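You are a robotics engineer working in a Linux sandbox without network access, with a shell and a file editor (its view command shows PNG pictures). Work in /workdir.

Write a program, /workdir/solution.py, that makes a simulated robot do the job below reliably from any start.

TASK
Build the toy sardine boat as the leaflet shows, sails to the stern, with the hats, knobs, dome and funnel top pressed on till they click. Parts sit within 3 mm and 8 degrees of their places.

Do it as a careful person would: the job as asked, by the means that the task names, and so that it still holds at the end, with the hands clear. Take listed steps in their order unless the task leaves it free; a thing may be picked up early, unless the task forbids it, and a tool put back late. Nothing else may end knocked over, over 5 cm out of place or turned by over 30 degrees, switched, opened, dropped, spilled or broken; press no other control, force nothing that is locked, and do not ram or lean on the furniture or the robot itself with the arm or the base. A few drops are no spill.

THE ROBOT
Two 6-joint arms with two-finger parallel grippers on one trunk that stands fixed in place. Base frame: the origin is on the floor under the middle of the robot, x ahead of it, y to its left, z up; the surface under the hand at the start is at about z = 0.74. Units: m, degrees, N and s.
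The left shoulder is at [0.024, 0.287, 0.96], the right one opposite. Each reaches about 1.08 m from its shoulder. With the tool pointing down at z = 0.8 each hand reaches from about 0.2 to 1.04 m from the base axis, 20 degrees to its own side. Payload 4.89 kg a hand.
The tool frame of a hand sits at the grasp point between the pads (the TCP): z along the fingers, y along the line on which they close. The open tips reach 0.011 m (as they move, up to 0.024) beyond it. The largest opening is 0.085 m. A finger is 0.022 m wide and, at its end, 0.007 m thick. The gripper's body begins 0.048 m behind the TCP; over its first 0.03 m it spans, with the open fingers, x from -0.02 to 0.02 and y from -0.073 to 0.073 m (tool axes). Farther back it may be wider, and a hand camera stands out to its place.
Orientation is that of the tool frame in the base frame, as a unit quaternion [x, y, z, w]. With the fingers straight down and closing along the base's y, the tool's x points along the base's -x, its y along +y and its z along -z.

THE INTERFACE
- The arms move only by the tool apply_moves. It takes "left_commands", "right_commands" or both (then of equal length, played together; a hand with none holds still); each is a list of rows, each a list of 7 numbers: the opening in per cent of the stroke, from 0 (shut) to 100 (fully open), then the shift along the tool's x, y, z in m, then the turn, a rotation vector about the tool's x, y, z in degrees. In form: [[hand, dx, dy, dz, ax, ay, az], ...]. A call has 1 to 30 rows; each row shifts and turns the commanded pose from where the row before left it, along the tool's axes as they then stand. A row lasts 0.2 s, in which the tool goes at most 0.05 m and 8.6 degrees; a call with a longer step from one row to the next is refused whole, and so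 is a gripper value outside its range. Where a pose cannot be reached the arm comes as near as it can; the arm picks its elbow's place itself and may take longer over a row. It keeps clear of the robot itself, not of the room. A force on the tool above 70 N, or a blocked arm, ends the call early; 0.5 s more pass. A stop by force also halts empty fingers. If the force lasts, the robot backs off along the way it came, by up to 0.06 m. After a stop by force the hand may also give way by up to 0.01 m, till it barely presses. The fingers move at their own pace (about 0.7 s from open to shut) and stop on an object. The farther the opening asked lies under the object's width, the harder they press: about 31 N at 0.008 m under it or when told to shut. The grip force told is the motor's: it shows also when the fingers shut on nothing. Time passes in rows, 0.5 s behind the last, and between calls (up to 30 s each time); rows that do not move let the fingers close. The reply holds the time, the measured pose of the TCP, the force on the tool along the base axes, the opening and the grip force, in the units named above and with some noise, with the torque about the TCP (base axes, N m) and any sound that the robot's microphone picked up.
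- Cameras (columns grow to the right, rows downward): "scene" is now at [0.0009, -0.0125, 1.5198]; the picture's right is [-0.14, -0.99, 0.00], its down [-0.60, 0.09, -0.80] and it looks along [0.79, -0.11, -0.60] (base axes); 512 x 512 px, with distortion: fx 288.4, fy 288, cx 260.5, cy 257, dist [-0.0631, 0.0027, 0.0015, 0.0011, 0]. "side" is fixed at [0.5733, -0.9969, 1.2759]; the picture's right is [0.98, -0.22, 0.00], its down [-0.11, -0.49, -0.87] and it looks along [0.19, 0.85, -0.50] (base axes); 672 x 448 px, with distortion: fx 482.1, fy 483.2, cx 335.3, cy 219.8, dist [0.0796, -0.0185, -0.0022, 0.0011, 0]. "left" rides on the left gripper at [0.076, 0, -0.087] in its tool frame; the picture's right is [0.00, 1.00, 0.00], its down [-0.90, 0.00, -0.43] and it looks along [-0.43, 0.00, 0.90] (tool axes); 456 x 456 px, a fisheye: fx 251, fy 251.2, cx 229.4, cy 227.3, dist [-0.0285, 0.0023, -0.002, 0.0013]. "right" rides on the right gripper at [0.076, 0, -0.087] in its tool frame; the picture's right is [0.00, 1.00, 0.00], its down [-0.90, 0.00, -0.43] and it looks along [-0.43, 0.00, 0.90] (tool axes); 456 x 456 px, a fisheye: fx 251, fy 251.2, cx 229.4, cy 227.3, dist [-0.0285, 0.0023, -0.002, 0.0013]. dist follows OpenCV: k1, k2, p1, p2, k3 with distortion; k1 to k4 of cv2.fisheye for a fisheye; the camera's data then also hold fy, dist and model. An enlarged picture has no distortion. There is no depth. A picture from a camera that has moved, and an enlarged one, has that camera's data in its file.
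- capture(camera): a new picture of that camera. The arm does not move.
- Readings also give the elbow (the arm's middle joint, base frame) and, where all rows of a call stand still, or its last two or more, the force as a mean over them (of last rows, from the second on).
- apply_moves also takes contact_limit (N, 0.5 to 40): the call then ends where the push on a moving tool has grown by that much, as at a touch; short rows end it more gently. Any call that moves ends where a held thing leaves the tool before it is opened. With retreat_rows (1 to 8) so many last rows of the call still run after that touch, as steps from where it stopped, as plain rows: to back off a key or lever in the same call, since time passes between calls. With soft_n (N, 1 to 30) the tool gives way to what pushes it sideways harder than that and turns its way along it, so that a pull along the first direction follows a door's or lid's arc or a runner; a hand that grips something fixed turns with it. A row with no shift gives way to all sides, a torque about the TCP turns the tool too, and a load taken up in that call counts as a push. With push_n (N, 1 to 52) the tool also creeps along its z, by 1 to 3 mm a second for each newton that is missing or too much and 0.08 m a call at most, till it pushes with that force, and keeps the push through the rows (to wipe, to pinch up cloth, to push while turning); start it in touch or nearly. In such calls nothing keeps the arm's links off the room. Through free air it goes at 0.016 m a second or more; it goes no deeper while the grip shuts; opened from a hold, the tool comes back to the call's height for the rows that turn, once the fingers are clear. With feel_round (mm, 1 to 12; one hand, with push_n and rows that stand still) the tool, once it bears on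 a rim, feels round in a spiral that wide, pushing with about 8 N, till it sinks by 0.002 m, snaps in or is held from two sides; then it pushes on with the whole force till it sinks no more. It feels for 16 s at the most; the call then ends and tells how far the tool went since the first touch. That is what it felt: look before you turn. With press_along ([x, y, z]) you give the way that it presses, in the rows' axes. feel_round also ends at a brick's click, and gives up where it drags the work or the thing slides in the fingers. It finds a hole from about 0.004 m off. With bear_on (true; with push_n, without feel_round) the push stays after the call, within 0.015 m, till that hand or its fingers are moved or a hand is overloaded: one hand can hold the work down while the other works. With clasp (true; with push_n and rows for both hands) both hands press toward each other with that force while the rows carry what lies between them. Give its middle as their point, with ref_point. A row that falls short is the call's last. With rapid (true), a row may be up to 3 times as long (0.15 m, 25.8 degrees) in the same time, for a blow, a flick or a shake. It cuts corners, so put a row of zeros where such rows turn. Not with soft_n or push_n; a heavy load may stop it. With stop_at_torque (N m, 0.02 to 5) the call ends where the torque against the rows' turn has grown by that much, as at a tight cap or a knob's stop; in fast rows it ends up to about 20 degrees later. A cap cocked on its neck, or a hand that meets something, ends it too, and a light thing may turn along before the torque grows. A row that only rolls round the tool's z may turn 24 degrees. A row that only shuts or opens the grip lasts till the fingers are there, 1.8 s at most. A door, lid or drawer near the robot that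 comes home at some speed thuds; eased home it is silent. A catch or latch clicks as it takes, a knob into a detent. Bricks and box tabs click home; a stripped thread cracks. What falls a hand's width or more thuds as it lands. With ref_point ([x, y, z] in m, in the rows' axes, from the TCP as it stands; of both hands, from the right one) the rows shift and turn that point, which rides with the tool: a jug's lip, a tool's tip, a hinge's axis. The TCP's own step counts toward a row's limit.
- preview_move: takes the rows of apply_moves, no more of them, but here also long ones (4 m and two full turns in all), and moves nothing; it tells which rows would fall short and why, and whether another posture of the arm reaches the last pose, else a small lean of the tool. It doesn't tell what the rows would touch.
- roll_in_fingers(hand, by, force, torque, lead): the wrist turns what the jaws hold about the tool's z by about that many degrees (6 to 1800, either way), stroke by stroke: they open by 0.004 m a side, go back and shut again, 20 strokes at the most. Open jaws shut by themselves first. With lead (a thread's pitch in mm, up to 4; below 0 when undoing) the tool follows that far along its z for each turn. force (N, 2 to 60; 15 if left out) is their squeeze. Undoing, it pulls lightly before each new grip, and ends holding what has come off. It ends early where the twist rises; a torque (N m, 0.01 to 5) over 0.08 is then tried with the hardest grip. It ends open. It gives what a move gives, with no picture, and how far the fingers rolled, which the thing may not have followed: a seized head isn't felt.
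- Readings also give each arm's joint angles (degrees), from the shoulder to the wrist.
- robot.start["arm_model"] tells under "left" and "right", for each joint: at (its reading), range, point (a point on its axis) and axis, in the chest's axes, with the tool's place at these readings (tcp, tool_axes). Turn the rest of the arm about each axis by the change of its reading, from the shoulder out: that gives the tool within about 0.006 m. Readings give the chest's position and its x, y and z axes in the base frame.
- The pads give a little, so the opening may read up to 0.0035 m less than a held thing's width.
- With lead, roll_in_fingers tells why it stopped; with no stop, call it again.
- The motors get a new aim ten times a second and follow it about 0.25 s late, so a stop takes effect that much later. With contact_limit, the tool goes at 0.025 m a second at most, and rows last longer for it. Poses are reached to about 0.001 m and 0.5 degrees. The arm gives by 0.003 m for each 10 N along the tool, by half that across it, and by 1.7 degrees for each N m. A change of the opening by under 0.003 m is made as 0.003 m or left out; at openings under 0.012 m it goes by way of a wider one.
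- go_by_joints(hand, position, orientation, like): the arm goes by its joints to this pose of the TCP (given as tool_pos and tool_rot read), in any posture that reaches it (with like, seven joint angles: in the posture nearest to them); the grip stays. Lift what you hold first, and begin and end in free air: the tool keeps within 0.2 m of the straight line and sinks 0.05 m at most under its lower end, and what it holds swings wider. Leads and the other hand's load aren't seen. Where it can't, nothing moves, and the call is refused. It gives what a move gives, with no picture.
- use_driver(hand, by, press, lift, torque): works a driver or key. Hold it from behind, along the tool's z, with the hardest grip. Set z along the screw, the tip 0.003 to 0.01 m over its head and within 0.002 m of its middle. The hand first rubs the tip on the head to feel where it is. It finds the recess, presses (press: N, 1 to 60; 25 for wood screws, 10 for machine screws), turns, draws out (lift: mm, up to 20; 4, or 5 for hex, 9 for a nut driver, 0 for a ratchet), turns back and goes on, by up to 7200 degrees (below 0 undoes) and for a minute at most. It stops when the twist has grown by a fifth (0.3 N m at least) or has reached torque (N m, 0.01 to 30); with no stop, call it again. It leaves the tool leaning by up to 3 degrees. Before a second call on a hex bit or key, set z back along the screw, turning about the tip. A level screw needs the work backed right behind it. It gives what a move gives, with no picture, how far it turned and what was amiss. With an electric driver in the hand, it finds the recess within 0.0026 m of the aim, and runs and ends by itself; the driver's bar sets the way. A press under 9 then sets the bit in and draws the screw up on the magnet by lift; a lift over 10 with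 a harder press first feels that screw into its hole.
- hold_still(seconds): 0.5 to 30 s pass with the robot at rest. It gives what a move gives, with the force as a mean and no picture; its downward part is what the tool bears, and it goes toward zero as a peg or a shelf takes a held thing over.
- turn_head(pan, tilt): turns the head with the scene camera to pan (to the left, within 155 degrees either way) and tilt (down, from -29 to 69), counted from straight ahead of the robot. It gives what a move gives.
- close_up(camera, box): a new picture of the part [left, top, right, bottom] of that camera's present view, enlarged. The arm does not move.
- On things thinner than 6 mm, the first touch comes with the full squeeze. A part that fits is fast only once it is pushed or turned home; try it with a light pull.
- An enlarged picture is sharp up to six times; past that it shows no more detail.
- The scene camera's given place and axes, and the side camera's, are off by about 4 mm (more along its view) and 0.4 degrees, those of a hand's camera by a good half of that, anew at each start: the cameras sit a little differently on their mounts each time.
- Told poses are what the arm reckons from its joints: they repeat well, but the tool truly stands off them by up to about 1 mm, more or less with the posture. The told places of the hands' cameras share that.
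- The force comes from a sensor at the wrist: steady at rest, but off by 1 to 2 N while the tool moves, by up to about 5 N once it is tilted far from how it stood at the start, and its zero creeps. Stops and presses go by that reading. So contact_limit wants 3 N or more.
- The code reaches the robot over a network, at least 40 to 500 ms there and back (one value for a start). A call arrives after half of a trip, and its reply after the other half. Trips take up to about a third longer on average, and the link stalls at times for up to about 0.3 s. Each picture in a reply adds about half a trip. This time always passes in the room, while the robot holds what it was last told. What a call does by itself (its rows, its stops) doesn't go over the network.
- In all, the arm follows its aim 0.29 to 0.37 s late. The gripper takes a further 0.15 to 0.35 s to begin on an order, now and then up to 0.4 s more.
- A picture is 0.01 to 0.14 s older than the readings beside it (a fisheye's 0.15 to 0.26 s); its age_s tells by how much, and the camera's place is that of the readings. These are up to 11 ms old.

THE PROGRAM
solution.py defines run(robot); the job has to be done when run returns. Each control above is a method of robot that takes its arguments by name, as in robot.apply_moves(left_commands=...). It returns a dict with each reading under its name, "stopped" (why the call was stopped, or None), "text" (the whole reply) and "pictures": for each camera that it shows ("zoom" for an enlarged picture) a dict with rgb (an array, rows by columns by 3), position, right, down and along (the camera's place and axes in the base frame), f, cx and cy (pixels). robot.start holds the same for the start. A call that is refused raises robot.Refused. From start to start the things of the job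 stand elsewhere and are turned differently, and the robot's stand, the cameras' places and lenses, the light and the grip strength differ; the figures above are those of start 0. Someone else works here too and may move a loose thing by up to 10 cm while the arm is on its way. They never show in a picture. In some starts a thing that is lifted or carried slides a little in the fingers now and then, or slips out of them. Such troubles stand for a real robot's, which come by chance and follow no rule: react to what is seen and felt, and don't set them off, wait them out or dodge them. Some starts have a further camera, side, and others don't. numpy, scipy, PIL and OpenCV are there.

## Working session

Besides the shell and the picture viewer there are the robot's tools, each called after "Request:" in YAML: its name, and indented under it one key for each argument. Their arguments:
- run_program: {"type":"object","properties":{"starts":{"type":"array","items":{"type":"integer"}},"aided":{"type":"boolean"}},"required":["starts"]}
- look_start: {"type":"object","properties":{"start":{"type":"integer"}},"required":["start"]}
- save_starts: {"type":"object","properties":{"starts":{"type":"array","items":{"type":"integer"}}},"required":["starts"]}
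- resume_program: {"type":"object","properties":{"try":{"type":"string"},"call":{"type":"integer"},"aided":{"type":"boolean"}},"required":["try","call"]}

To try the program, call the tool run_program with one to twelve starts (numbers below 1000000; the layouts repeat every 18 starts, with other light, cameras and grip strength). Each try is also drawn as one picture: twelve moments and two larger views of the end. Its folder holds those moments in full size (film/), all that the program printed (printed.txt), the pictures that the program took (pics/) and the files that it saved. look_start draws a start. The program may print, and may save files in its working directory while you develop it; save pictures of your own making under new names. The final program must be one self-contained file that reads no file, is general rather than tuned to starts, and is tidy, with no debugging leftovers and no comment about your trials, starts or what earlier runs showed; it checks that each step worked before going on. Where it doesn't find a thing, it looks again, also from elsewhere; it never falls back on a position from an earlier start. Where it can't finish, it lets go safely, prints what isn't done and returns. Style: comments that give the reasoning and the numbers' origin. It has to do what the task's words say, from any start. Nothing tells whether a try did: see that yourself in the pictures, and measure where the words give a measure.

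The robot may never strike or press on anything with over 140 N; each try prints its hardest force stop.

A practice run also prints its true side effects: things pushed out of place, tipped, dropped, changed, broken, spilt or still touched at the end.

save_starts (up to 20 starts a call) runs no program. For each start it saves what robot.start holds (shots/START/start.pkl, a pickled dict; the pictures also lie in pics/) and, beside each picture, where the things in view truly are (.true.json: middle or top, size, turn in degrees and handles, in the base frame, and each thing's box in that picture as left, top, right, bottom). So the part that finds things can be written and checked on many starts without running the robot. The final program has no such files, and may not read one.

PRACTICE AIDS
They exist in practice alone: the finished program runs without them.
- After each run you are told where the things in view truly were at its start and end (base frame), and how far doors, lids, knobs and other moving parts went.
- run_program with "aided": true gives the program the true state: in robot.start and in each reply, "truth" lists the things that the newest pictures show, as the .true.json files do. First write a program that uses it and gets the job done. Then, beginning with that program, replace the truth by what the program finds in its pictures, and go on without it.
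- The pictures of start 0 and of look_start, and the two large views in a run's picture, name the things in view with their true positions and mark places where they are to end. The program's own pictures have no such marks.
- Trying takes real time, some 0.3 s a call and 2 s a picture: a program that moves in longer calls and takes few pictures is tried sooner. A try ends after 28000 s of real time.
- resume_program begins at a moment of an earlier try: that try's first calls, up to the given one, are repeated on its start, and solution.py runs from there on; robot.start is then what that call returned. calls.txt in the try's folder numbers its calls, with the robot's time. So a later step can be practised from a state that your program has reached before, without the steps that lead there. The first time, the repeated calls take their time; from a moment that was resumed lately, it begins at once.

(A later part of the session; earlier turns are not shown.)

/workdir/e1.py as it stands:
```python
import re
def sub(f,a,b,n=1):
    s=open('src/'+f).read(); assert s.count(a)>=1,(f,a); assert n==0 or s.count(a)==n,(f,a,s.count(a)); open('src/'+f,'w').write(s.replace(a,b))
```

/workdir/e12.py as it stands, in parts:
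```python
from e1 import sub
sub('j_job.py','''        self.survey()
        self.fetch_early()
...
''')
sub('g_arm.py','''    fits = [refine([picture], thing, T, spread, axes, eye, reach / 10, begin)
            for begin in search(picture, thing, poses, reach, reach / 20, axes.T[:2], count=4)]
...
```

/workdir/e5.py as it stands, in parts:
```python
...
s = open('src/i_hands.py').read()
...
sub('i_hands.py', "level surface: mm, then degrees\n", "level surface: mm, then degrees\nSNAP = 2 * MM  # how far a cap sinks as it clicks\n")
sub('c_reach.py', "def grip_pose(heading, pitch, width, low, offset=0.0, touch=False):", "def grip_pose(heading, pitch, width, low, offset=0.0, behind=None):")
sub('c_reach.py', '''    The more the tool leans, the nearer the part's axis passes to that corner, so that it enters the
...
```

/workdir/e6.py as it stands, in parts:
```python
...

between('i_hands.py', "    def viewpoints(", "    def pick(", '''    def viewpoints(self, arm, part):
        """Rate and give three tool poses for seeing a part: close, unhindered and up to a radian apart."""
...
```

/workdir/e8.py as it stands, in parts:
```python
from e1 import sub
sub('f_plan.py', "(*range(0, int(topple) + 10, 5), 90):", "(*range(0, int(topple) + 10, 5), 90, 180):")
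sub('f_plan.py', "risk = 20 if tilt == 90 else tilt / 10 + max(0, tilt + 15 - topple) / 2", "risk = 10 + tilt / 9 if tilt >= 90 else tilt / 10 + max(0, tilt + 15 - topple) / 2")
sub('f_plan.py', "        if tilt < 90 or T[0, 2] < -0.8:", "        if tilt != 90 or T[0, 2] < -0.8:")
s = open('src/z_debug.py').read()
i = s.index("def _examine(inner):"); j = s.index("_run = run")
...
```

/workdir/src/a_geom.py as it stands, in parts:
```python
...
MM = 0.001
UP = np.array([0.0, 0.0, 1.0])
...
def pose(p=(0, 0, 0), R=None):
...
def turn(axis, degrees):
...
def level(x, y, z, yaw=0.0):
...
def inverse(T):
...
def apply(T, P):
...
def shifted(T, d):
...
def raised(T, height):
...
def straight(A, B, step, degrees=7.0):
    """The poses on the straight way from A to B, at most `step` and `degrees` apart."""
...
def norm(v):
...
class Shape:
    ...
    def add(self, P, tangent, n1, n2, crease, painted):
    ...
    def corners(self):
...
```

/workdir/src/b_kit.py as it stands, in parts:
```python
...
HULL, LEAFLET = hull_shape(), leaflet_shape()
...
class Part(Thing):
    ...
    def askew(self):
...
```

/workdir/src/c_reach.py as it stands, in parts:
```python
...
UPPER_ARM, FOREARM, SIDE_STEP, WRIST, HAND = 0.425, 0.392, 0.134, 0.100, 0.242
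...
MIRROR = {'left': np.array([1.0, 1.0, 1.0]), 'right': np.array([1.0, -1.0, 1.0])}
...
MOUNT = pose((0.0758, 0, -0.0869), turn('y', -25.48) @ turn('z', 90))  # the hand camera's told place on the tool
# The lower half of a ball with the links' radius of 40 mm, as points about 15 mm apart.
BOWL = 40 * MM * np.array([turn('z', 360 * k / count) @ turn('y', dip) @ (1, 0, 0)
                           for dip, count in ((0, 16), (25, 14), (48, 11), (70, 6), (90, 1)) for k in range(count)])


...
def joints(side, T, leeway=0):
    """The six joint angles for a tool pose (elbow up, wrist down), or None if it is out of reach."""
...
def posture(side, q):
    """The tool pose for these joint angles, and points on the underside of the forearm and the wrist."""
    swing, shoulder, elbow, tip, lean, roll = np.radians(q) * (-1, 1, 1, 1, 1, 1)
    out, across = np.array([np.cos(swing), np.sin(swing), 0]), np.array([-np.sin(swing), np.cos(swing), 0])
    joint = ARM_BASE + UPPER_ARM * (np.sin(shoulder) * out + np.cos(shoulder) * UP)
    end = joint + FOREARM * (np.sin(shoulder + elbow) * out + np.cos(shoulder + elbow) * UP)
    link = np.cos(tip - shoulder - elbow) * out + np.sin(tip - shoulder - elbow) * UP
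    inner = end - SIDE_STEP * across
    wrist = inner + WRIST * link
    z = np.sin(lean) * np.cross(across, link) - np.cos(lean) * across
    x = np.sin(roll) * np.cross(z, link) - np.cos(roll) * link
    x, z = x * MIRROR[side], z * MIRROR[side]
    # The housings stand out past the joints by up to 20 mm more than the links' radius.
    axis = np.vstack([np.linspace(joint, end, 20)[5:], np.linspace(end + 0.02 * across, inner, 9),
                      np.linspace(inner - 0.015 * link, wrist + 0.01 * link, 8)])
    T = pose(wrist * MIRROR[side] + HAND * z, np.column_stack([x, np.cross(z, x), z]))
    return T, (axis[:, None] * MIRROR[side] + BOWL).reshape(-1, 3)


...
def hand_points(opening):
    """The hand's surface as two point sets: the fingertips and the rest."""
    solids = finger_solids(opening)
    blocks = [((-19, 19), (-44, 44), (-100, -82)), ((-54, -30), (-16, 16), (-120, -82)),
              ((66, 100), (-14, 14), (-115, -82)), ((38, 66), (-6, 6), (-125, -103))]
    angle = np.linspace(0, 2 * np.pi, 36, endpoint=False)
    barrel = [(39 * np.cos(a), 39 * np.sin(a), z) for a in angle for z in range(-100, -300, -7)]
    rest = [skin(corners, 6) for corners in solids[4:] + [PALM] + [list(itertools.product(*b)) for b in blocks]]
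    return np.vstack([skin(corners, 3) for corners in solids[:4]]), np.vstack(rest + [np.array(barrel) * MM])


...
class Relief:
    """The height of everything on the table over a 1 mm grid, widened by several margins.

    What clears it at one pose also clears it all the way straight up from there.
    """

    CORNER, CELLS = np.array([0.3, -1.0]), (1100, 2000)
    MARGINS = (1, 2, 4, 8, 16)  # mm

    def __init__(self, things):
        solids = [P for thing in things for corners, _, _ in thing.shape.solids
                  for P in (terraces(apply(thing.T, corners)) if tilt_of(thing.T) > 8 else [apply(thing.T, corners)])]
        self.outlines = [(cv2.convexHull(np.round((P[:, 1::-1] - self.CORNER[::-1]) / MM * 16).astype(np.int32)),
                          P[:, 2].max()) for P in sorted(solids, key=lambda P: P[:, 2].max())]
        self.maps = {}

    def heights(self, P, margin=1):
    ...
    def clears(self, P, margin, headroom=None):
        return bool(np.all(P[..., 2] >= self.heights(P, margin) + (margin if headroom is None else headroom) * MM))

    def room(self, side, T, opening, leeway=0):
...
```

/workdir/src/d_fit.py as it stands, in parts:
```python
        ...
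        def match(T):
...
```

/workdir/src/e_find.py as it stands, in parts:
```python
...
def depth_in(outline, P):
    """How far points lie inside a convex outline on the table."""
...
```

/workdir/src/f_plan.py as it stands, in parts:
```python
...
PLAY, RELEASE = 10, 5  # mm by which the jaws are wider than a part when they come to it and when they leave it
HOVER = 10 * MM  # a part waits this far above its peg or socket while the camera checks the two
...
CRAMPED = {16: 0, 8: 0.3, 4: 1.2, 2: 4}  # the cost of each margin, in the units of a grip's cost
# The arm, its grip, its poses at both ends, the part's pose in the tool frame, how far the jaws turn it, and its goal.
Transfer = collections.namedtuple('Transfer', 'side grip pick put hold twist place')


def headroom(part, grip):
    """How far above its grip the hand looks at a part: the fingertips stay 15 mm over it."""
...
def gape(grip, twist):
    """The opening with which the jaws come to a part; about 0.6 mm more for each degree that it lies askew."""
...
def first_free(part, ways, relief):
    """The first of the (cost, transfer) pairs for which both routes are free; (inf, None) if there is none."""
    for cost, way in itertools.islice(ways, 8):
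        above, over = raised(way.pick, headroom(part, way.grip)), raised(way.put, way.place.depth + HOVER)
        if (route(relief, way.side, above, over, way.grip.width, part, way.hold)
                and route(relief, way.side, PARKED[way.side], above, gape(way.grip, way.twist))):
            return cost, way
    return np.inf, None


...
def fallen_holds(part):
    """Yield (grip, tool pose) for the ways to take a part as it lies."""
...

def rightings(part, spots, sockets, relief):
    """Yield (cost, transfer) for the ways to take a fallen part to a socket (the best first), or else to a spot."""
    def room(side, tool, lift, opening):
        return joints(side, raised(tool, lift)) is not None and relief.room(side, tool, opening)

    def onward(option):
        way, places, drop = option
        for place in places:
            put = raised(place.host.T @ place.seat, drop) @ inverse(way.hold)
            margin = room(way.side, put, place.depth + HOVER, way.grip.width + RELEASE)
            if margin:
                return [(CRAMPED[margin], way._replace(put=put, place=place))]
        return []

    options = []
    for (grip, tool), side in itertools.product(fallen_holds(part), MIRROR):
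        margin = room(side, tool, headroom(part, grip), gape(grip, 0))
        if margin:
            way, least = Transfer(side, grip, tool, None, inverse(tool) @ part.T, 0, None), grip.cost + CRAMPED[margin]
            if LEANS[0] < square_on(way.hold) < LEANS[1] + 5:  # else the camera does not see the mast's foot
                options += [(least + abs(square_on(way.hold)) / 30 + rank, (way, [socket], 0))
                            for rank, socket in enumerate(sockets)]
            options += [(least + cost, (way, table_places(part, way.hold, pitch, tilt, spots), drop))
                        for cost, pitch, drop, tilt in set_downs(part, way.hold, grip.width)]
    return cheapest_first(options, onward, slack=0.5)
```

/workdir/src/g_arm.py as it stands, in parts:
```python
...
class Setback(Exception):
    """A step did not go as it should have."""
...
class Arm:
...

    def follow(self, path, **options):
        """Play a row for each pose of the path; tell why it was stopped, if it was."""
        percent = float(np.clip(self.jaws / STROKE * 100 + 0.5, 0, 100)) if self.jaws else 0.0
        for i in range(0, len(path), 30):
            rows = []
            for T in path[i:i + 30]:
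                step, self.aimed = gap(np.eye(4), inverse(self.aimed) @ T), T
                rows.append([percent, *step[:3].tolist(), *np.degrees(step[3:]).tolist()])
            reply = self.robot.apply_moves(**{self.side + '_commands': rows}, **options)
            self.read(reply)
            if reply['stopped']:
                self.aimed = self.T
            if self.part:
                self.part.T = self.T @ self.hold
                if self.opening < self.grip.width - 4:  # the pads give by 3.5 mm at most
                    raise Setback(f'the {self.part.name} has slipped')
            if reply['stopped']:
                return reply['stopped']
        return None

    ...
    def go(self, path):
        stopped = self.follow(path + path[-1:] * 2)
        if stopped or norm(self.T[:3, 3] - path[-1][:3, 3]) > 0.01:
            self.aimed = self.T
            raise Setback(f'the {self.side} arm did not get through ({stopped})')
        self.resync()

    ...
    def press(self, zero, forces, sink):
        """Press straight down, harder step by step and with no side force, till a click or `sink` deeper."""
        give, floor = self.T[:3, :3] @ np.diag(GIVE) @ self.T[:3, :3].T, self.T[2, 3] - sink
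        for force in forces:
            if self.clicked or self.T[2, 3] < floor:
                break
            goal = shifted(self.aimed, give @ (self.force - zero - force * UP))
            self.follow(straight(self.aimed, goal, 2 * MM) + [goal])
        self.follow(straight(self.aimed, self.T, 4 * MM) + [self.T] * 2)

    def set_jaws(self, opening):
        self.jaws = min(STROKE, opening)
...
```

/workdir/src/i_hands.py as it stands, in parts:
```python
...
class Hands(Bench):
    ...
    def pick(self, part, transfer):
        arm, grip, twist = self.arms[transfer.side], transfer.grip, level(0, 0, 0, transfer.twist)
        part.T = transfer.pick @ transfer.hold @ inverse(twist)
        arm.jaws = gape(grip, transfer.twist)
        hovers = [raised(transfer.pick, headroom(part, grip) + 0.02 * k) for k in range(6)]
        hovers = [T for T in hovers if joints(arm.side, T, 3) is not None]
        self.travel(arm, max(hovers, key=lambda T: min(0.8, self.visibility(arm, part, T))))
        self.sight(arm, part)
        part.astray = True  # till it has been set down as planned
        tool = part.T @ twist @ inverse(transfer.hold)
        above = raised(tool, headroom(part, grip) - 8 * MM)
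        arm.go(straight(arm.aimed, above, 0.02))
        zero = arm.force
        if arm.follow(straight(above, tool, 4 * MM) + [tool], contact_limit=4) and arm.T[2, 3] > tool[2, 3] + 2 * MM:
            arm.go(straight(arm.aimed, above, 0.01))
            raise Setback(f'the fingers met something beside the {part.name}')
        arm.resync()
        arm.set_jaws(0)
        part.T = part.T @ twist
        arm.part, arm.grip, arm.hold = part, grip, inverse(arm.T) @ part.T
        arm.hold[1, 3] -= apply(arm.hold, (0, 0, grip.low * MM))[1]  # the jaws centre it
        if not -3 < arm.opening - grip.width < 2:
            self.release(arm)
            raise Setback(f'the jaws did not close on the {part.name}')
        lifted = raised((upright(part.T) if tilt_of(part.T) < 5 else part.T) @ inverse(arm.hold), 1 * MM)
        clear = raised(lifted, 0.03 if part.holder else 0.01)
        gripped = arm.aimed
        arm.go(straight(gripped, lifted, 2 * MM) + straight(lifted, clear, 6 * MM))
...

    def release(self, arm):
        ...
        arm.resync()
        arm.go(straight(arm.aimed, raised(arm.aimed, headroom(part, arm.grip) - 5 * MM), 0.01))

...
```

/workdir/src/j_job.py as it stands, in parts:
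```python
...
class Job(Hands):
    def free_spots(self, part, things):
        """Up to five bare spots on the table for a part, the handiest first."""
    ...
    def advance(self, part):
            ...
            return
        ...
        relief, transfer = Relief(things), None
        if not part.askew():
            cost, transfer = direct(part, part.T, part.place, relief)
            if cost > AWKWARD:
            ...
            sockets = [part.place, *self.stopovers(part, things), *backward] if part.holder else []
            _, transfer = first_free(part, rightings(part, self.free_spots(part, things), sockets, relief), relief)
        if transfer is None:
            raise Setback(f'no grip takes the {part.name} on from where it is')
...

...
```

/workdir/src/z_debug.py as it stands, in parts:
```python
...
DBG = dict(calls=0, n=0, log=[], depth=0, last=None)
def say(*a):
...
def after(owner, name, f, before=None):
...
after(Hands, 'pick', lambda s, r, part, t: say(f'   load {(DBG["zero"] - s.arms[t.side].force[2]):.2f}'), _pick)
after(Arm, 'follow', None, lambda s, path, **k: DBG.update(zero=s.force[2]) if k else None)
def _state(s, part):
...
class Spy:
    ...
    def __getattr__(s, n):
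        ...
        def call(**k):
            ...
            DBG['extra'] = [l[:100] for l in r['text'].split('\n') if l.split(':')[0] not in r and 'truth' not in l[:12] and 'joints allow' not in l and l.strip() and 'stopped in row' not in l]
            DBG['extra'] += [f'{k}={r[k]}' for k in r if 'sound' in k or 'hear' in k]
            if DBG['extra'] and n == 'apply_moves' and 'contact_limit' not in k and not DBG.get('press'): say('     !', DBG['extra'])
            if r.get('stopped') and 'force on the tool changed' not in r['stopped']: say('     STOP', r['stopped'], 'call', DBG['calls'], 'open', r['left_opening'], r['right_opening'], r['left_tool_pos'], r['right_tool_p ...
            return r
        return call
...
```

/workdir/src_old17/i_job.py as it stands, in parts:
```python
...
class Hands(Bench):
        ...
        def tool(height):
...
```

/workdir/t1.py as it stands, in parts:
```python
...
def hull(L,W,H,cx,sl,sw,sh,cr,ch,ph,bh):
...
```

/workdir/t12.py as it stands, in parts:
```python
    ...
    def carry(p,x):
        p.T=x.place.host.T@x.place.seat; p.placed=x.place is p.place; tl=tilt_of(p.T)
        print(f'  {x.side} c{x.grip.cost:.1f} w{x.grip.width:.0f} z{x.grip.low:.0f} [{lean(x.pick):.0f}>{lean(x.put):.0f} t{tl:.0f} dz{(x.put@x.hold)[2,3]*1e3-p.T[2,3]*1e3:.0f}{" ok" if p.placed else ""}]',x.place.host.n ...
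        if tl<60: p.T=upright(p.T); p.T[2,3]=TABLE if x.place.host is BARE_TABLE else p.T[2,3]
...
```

```bash
cd /workdir && cat > e13.py <<'E'
from e1 import sub
sub('c_reach.py','''# The lower half of a ball with the links' radius of 40 mm, as points about 15 mm apart.
BOWL = 40 * MM * np.array([turn('z', 360 * k / count) @ turn('y', dip) @ (1, 0, 0)
                           for dip, count in ((0, 16), (25, 14), (48, 11), (70, 6), (90, 1)) for k in range(count)])
''','''# The lower half of a ball of radius 1, as points some 23 degrees apart.
BOWL = np.array([turn('z', 360 * k / count) @ turn('y', dip) @ (1, 0, 0)
                 for dip, count in ((0, 16), (25, 14), (48, 11), (70, 6), (90, 1)) for k in range(count)])
''')
sub('c_reach.py','''    # The housings stand out past the joints by up to 20 mm more than the links' radius.
    axis = np.vstack([np.linspace(joint, end, 20)[5:], np.linspace(end + 0.02 * across, inner, 9),
                      np.linspace(inner - 0.015 * link, wrist + 0.01 * link, 8)])
    T = pose(wrist * MIRROR[side] + HAND * z, np.column_stack([x, np.cross(z, x), z]))
    return T, (axis[:, None] * MIRROR[side] + BOWL).reshape(-1, 3)
''','''    # Measured by touch: the forearm is 60 mm in radius, the wrist's links 40 mm, and they overshoot their joints.
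    links = [(np.linspace(joint, end + 0.013 * (end - joint), 24)[6:], 60), (np.linspace(end, inner, 8), 40),
             (np.linspace(inner - 0.015 * link, wrist + 0.01 * link, 8), 40)]
    T = pose(wrist * MIRROR[side] + HAND * z, np.column_stack([x, np.cross(z, x), z]))
    return T, np.vstack([axis[:, None] * MIRROR[side] + radius * MM * BOWL for axis, radius in links]).reshape(-1, 3)
''')
sub('c_reach.py','''    barrel = [(39 * np.cos(a), 39 * np.sin(a), z) for a in angle for z in range(-100, -300, -7)]
''','''    barrel = [(r * np.cos(a), r * np.sin(a), z) for a in angle
              for r, span in ((39, range(-100, -184, -7)), (43, range(-184, -300, -7))) for z in span]
''')
sub('g_arm.py','''            if reply['stopped']:
                return reply['stopped']
        return None
''','''            if watch and 'leant on' in reply['text']:  # the wrist's sensor does not feel what the arm itself meets
                self.ease_off()
                raise Setback(f'the {self.side} arm has touched something')
            if reply['stopped']:
                return reply['stopped']
        return None

    def ease_off(self):
        """Take the aim back to where the tool stands, so that it presses on nothing."""
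        self.follow(straight(self.aimed, self.T, 4 * MM) + [self.T] * 2, watch=False)
''')
sub('g_arm.py','''    def follow(self, path, **options):''','''    def follow(self, path, watch=True, **options):''')
sub('g_arm.py','''        stopped = self.follow(path + path[-1:] * 2)
        if stopped or norm(self.T[:3, 3] - path[-1][:3, 3]) > 0.01:
            self.aimed = self.T
            raise Setback(f'the {self.side} arm did not get through ({stopped})')
''','''        stopped = self.follow(path + path[-1:] * 2)
        if stopped or norm(self.T[:3, 3] - path[-1][:3, 3]) > 0.01:
            self.ease_off()
            raise Setback(f"the {self.side} arm did not get through ({stopped or 'it fell short'})")
''')
sub('g_arm.py','''        self.follow(straight(self.aimed, self.T, 4 * MM) + [self.T] * 2)

    def set_jaws''','''        self.ease_off()

    def set_jaws''')
sub('i_hands.py','''        if arm.follow(straight(above, tool, 4 * MM) + [tool], contact_limit=4) and arm.T[2, 3] > tool[2, 3] + 2 * MM:
''','''        arm.follow(straight(above, tool, 4 * MM) + [tool], contact_limit=4)
        if arm.T[2, 3] > tool[2, 3] + 2 * MM:
''')
sub('z_debug.py','''            DBG['extra'] += [f'{k}={r[k]}' for k in r if 'sound' in k or 'hear' in k]
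''','''            DBG['extra'] += [f'{k}={r[k]}' for k in r if 'sound' in k or 'hear' in k]
            for k2 in r:
                if k2 not in DBG.setdefault('keys', set(s._r.start)): DBG['keys'].add(k2); say('     NEWKEY', k2[:150], str(r[k2])[:80] if k2 != 'truth' else '', 'call', DBG['calls'])
''')
sub('z_debug.py',"after(Arm, 'follow', None, lambda s, path, **k: DBG.update(zero=s.force[2]) if k else None)","after(Arm, 'follow', None, lambda s, path, **k: DBG.update(zero=s.force[2]) if 'contact_limit' in k else None)")
E
python3 e13.py; cat feas2.py; python3 - <<'E'
import re,glob,numpy as np
v=[]
for f in glob.glob('/workdir/runs/02[2-8]*/log.txt'):
    for l in open(f):
        if m:=re.match(r'\s+[lr] n=\d+ \[4\]  z=\S+ short \[([^]]*)\]',l): v.append(float(m[1].split()[2]))
v=np.sort(v); print(len(v),v[:3],v[-12:])
E
```

```text
exec(open('dev.py').read())
import os
t=time.time()
for s in map(int,sys.argv[1:]):
    if os.path.exists(f'v/lay{s}.pkl'): b=load_state(f'v/lay{s}.pkl')
    else:
        hull,parts=truth(s); D={t.name:t.T for t in [hull,*parts,*(p.holder for p in parts if p.holder)]}; D['top']=square((.9,hull.T[1,3]),(.27,.6)); pickle.dump(D,open(f'/tmp/s{s}.pkl','wb')); b=load_state(f'/tmp/s{s}.pkl')
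    out=[]
    def carry(p,x):
        place=x.place
        p.T=place.host.T@place.seat; p.placed=place is p.place; pitch=np.degrees(np.arccos(-inverse(x.hold)[2,2]))
        if not p.placed or x.grip.tilt or pitch>40: out.append(f'{p.name[:7]}:{x.side[0]}{pitch:.0f}'+(f't{x.grip.tilt}' if x.grip.tilt else '')+(f'w{x.twist}' if x.twist else '')+('' if p.placed else f'>{p.T[0,3]:.2f},{p.T[1,3]:.2f}'))
    b.carry=carry
    b.fetch_early(); out.append(f'|{time.time()-t:.0f}|')
    for p in b.parts:
        try:
            if p.T is None: p.T=p.place.host.T@p.place.seat; p.placed=True; continue
            for k in range(3):
                if not p.placed: b.advance(p)
            if not p.placed: out.append('LOOP')
        except Setback: out.append(p.name.upper()); p.T=p.place.host.T@p.place.seat; p.placed=True
    print(s,*out,round(time.time()-t),flush=True); t=time.time()
627 [-1.3 -1.2 -1.2] [2.1 2.1 2.1 2.2 2.2 2.2 2.2 2.3 2.3 2.4 2.5 2.5]
```

```bash
cd /workdir && python3 - <<'E'
import re,glob,numpy as np
for f in sorted(glob.glob('/workdir/runs/02[2-8]*/log.txt')):
    n=0
    for l in open(f):
        if l.startswith(' pick'): pk=l
        if l.startswith('   locate') or l.startswith(' pick'): fresh=True
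        if m:=re.match(r'\s+[lr] n=\d+ \[4\]  z=\S+ short \[([^]]*)\]',l):
            if float(m[1].split()[2])>1.8: n+=1; n<3 and print(f[14:26],pk[5:75].strip(),'|',l.strip()[:90])
E
(python3 feas2.py 0 1 2 3 4 5 6 7 8 > o1.txt 2>&1 &  python3 feas2.py 9 10 11 12 13 14 15 16 17 > o2.txt 2>&1; wait); cat o1.txt o2.txt
```

```text
023_start200 radar dome left (0, 20, 3, 0, 0) tw 0 pitch 0 at [748.  152.5 740. ] | l n=9 [4]  z=883.0 short [ 0.1 -0.2  2. ] F [-0.6 -0.1  3.6] open 0.0
023_start200 funnel top left (0, 25, 2, 0, 0) tw 0 pitch -0 at [676.2 435.4 740. ] | l n=9 [4]  z=899.2 short [-0.4  0.4  2.2] F [ 0.  -0.2  2.6] open 0.0
023_start205 radar dome left (0, 20, 3, 0, 0) tw 0 pitch 15 at [706.6 308.3 740. ] | l n=9 [4]  z=884.3 short [ 0.3 -0.   2.1] F [0.1 0.1 3.4] open 0.0
023_start209 funnel top left (0, 25, 2, 0, 0) tw 0 pitch -15 at [742.3 129.5 740. | l n=9 [4]  z=900.6 short [ 0.1 -0.6  2.1] F [0.3 0.3 3.6] open 0.0
023_start209 red hat left (0, 17.6, 2.5, 0, 0) tw 0 pitch -0 at [668.2 108.6 740. | l n=9 [4]  z=860.5 short [ 0.2 -0.3  2. ] F [0.2 0.4 4.1] open 0.0
023_start212 radar dome left (0, 20, 3, 0, 0) tw 0 pitch 15 at [767.   13.4 740. ] | l n=9 [4]  z=884.6 short [0.1 0.1 2. ] F [0.1 1.  4.4] open 0.0
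023_start212 funnel top left (0, 25, 2, 0, 0) tw 0 pitch -15 at [908.7 349.  740. | l n=9 [4]  z=900.7 short [0.4 0.2 2.3] F [0.6 0.9 4.6] open 0.0
023_start215 radar dome left (0, 20, 3, 0, 0) tw 0 pitch 0 at [804.1 409.7 740. ] | l n=9 [4]  z=882.8 short [ 0.  -0.4  1.9] F [-0.1  0.   3.2] open 0.0
023_start216 funnel top right (0, 25, 2, 0, 0) tw 0 pitch -0 at [745.4  67.3 740. | r n=9 [4]  z=898.9 short [0.4 0.  2.5] F [-0.3 -0.1  4.2] open 0.0
023_start216 gold knob right (0, 15, 1.5, 0, 0) tw 0 pitch 15 at [ 733.5 -277.   7 | r n=9 [4]  z=1003.0 short [0.2 0.7 1.9] F [-1.  -0.3  5. ] open 0.0
023_start217 radar dome right (0, 20, 3, 0, 0) tw 0 pitch 15 at [795.6 198.4 740. | r n=9 [4]  z=884.6 short [-0.2  0.4  1.9] F [-0.3  0.6  3.1] open 0.0
023_start217 funnel top left (0, 25, 2, 0, 0) tw 0 pitch 15 at [718.9 415.5 740. ] | l n=9 [4]  z=900.7 short [-0.4  0.2  1.9] F [0.5 0.9 2.8] open 0.0
024_start218 white hat left [ 0.  17.6  2.5  0.   0. ] tw 0 pitch 15 at [ 752.1 -1 | l n=9 [4]  z=862.5 short [-0.1 -0.3  2.2] F [ 0.2 -1.8  3.3] open 0.0
024_start219 funnel top left [ 0. 25.  2.  0.  0.] tw 0 pitch 0 at [910.7 287.  74 | l n=9 [4]  z=899.8 short [-0.3 -0.3  2.1] F [0.5 0.4 3.7] open 0.0
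024_start220 blue knob left [ 0.  15.   1.5  0.   0. ] tw 0 pitch 0 at [730.3 486. | l n=9 [4]  z=951.7 short [ 0.1 -0.3  1.9] F [ 1.7 -1.4  2.9] open 0.0
028_start224 red hat left [ 0.  17.6  2.5  0.   0. ] tw 0 pitch 35 at [ 771.2 -335 | l n=9 [4]  z=860.9 short [-0.4  0.   2.5] F [0.5 2.  2.5] open 0.0
028_start225 funnel top left [ 0. 25.  2.  0.  0.] tw 0 pitch 0 at [678.9  79.2 74 | l n=9 [4]  z=898.7 short [-0.4 -0.7  2.3] F [-1.1  0.7  2.3] open 0.0
028_start228 blue knob left [ 0.  15.   1.5  0.   0. ] tw 0 pitch 25 at [864.4 371 | l n=9 [4]  z=953.4 short [ 0.1 -0.3  2.2] F [ 2.2 -1.6  2.3] open 0.0
0 |15| 29
1 |15| red lam:l15>0.68,-0.10 deckhan:r45 30
2 main sa:r0>0.81,-0.10 aft sar:r15w15>0.68,0.26 |36| 49
3 |42| aft sar:r25>0.68,0.04 deckhan:l45 89
4 |16| deckhan:r0>0.68,0.04 33
5 |15| aft sar:r15t11 red hat:r0>0.68,0.02 31
6 |13| red hat:l45 27
7 |18| aft sar:r0>0.68,-0.04 fore sa:r0>0.68,-0.04 skipper:r45 main sa:r35>0.97,-0.15 main sa:l55 38
8 |14| white h:r0>0.68,0.06 30
9 |13| aft sar:r0>0.68,0.04 fore sa:r0>0.68,0.02 27
10 |13| aft sar:r45 deckhan:r15>0.68,0.06 27
11 |12| fore sa:r0>0.68,0.10 main sa:l45 24
12 |18| aft sar:r35t11 fore sa:r35t6 deckhan:r0>0.68,0.06 84
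13 |12| deckhan:r0>0.68,0.10 25
14 |12| 24
15 |12| 24
16 |11| deckhan:l45 21
17 |39| aft sar:l35>0.68,0.00 main sa:r0>0.89,-0.32 80
```

```bash
cd /workdir && cat > e14.py <<'E'
from e1 import sub
sub('c_reach.py','''    What clears it at one pose also clears it all the way straight up from there.
    """
''','''    What clears it at one pose also clears it all the way straight up from there;
    but if the hull is given as `flared`, the space under its overhanging sides counts as free too.
    """
''')
sub('c_reach.py','''    def __init__(self, things):
        solids = [P for thing in things for corners, _, _ in thing.shape.solids
''','''    def __init__(self, things, flared=None):
        self.flare = flared.shape.solids[0][1] @ inverse(flared.T) if flared else None
        solids = [P for thing in things for corners, _, _ in thing.shape.solids[thing is flared:]
''')
sub('c_reach.py','''        return bool(np.all(P[..., 2] >= self.heights(P, margin) + (margin if headroom is None else headroom) * MM))
''','''        above = np.all(P[..., 2] >= self.heights(P, margin) + (margin if headroom is None else headroom) * MM)
        return above and (self.flare is None or (P @ self.flare[:, :3].T + self.flare[:, 3]).max(-1).min() > margin * MM)
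''')
sub('f_plan.py','''# The arm, its grip, its poses at both ends, the part's pose in the tool frame, how far the jaws turn it, and its goal.
Transfer = collections.namedtuple('Transfer', 'side grip pick put hold twist place')
''','''# The arm, its grip, its poses at both ends, the part's pose in the tool frame, how far the jaws turn it, its goal,
# and the slant (per unit of height) at which the hand comes to the part and leaves with it.
Transfer = collections.namedtuple('Transfer', 'side grip pick put hold twist place slant', defaults=(UP,))
''')
sub('f_plan.py','''        above, over = raised(way.pick, headroom(part, way.grip)), raised(way.put, way.place.depth + HOVER)
''','''        above, over = shifted(way.pick, headroom(part, way.grip) * way.slant), raised(way.put, way.place.depth + HOVER)
''')
sub('f_plan.py','''def rightings(part, spots, sockets, relief):
    """Yield (cost, transfer) for the ways to take a fallen part to a socket (the best first), or else to a spot."""
    def room(side, tool, lift, opening):
        return joints(side, raised(tool, lift)) is not None and relief.room(side, tool, opening)

    def onward(option):
        way, places, drop = option
        for place in places:
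            put = raised(place.host.T @ place.seat, drop) @ inverse(way.hold)
            margin = room(way.side, put, place.depth + HOVER, way.grip.width + RELEASE)
            if margin:
                return [(CRAMPED[margin], way._replace(put=put, place=place))]
        return []

    options = []
    for (grip, tool), side in itertools.product(fallen_holds(part), MIRROR):
        margin = room(side, tool, headroom(part, grip), gape(grip, 0))
        if margin:
            way, least = Transfer(side, grip, tool, None, inverse(tool) @ part.T, 0, None), grip.cost + CRAMPED[margin]
''','''def tucked_under(part, hull, shift=0):
    """Whether the deck's edge overhangs the part (shifted so), which then cannot be lifted straight up."""
    P = apply(inverse(hull.T), part.corners() + shift)
    return np.any((depth_in(HULL.solids[0][0][:, :2], P) > -1 * MM) & (P[:, 2] < -8 * MM))


def rightings(part, spots, sockets, things, hull):
    """Yield (cost, transfer) for the ways to take a fallen part to a socket (the best first), or else to a spot."""
    relief, close, tucked = Relief(things), Relief(things, flared=hull), tucked_under(part, hull)

    def room(side, tool, lift, opening):
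        return joints(side, raised(tool, lift)) is not None and relief.room(side, tool, opening)

    def way_in(side, grip, tool):
        """The margin and the slant for coming straight down, or else along the fingers, in under the deck's edge."""
        lift, opening, slant = headroom(part, grip), gape(grip, 0), tool[:3, 2] / tool[2, 2]
        margin = not tucked and room(side, tool, lift, opening)
        if margin or not close.room(side, tool, opening) or tucked_under(part, hull, lift * slant):
            return margin, UP
        margins = [close.room(side, shifted(tool, k * lift * slant), opening) for k in (0, 0.33, 0.67)]
        return min(2, room(side, shifted(tool, lift * slant), 0, opening), *margins), slant

    def onward(option):
        way, places, drop = option
        for place in places:
            put = raised(place.host.T @ place.seat, drop) @ inverse(way.hold)
            margin = room(way.side, put, place.depth + HOVER, way.grip.width + RELEASE)
            if margin:
                return [(CRAMPED[margin], way._replace(put=put, place=place))]
        return []

    options = []
    for (grip, tool), side in itertools.product(fallen_holds(part), MIRROR):
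        margin, slant = way_in(side, grip, tool)
        if margin:
            way = Transfer(side, grip, tool, None, inverse(tool) @ part.T, 0, None, slant)
            least = grip.cost + CRAMPED[margin]
''')
sub('j_job.py','''        if not part.askew():
            cost, transfer = direct''','''        if not (part.askew() or tucked_under(part, self.hull)):
            cost, transfer = direct''')
sub('j_job.py','''            _, transfer = first_free(part, rightings(part, self.free_spots(part, things), sockets, relief), relief)
''','''            ways = rightings(part, self.free_spots(part, things), sockets, things, self.hull)
            _, transfer = first_free(part, ways, relief)
''')
sub('i_hands.py','''        arm, grip, twist = self.arms[transfer.side], transfer.grip, level(0, 0, 0, transfer.twist)
''','''        arm, grip, slant = self.arms[transfer.side], transfer.grip, transfer.slant
        twist, lift = level(0, 0, 0, transfer.twist), headroom(part, grip)
''')
sub('i_hands.py','''        hovers = [raised(transfer.pick, headroom(part, grip) + 0.02 * k) for k in range(6)]
''','''        hovers = [shifted(transfer.pick, lift * slant + 0.02 * k * UP) for k in range(6)]
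''')
sub('i_hands.py','''        above = raised(tool, headroom(part, grip) - 8 * MM)
''','''        above = shifted(tool, lift * slant - 8 * MM * UP * (slant is UP))
''')
sub('i_hands.py','''            self.release(arm)
            raise Setback(f'the jaws did not close''','''            self.release(arm, slant)
            raise Setback(f'the jaws did not close''')
sub('i_hands.py','''        clear = raised(lifted, 0.03 if part.holder else 0.01)
''','''        clear = raised(lifted, 0.03 if part.holder else 0.01) if slant is UP else shifted(lifted, lift * slant)
''')
sub('i_hands.py','''            self.release(arm)
            raise Setback(f'the {part.name} is caught on something')

    def release(self, arm):''','''            self.release(arm, slant)
            raise Setback(f'the {part.name} is caught on something')

    def release(self, arm, slant=UP):''')
sub('i_hands.py','''raised(arm.aimed, headroom(part, arm.grip) - 5 * MM), 0.01))''','''shifted(arm.aimed, (headroom(part, arm.grip) - 5 * MM) * slant), 0.01))''')
E
python3 e14.py; sed -i 's/x.place.host.name,p.T\[:3,3\]/x.slant[:2],x.place.host.name,p.T[:3,3]/' t12.py; (python3 t12.py 028_start226:122 028_start228:52 028_start229:27 > o1.txt 2>&1 & python3 t12.py 028_start229:53 028_start229:175 028_start229:107 > o2.txt 2>&1; wait); cat o1.txt o2.txt
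```

```text
== 028_start226:122 green lamp [ 0.86 -0.07  0.75] 89
  left c3.2 w19 z9 [-23>0 t90 dz0] [-0.32  0.27] table [ 0.57 -0.04  0.75] 2
  left c0.7 w16 z12 [23>-58 t10 dz0] [0. 0.] table [ 0.56 -0.04  0.74] 5
  right c0.0 w16 z4 [0>0 t0 dz0 ok] [0. 0.] hull [ 0.9  -0.1   0.78] 6
== 028_start228:52 funnel top [0.98 0.18 0.75] 86
  FAIL no grip takes the funnel top on from where it is 1
== 028_start229:27 funnel [0.8  0.15 0.75] 89
  left c1.7 w24 z4 [-15>-54 t50 dz7] [-0.18 -0.2 ] table [0.69 0.3  0.75] 3
  left c0.0 w24 z10 [0>0 t0 dz0 ok] [0. 0.] hull [0.87 0.15 0.84] 4
== 028_start229:53 lifebuoy [0.8  0.06 0.74] 0
  left c1.4 w34 z5 [-53>-52 t0 dz0] [-1.28 -0.23] table [ 0.68 -0.12  0.74] 4
  right c0.0 w34 z2 [0>0 t0 dz0 ok] [0. 0.] hull [ 0.88 -0.07  0.78] 5
== 028_start229:175 gold knob [ 0.86 -0.11  0.75] 88
  FAIL no grip takes the gold knob on from where it is 1
== 028_start229:107 mizzen sail [0.97 0.32 0.75] 91
  FAIL no grip takes the mizzen sail on from where it is 0
```

```bash
cd /workdir; ls; wc -l src/*.py; awk 'length>120' src/[a-y]_*.py; cat mk.sh
```

```text
ba.py
dev.py
dims.py
e1.py
e10.py
e11.py
e12.py
e13.py
e14.py
e2.py
e3.py
e4.py
e5.py
e6.py
e7.py
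e8.py
e9.py
feas.py
feas2.py
final_029.py
fitdev.py
gba.py
hb.py
hb2.py
hfit.py
hullG.json
hullfit.py
hullviews.pkl
kin0.py
lib0.py
lib1.py
lib2.py
mk.sh
mkres.py
mont.py
o1.txt
o2.txt
ov.py
padfit.py
pics
prof.py
prof_load.py
rect.py
runs
shots
solution.py
src
src_old17
src_old19
src_old23
src_old24
src_old25
start0
stats1.py
stats2.py
stats3.py
stats4.py
stats5.py
summ.py
summ.txt
survey_lib.py
t1.py
t10.py
t11.py
t12.py
t13.py
t14.py
t15.py
t16.py
t17.py
t18.py
t19.py
t2.py
t20.py
t21.py
t22.py
t23.py
t24.py
t25.py
t26.py
t3.py
t4.py
t5.py
t6.py
t7.py
t8.py
t9.py
v
x1.py
x2.py
x3.py
x4.py
x5.py
xp0.py
xp1.py
xs.py
   297 src/a_geom.py
   182 src/b_kit.py
   171 src/c_reach.py
   227 src/d_fit.py
   171 src/e_find.py
   277 src/f_plan.py
   160 src/g_arm.py
   232 src/h_bench.py
   342 src/i_hands.py
   176 src/j_job.py
   149 src/z_debug.py
  2384 total
        return above and (self.flare is None or (P @ self.flare[:, :3].T + self.flare[:, 3]).max(-1).min() > margin * MM)
#!/bin/bash
# mk.sh [final | state.pkl [extra.py]]
cd /workdir
if [ "$1" = final ]; then cat src/[a-y]_*.py > solution.py; else cat src/[a-z]_*.py > solution.py
 for f in "$@"; do case $f in *.pkl) echo "STATE = '$(base64 -w0 $f)'" >> solution.py;; *.py) cat $f >> solution.py;; esac; done
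fi
python3 -c "import ast;ast.parse(open('solution.py').read())" && wc -l solution.py
```

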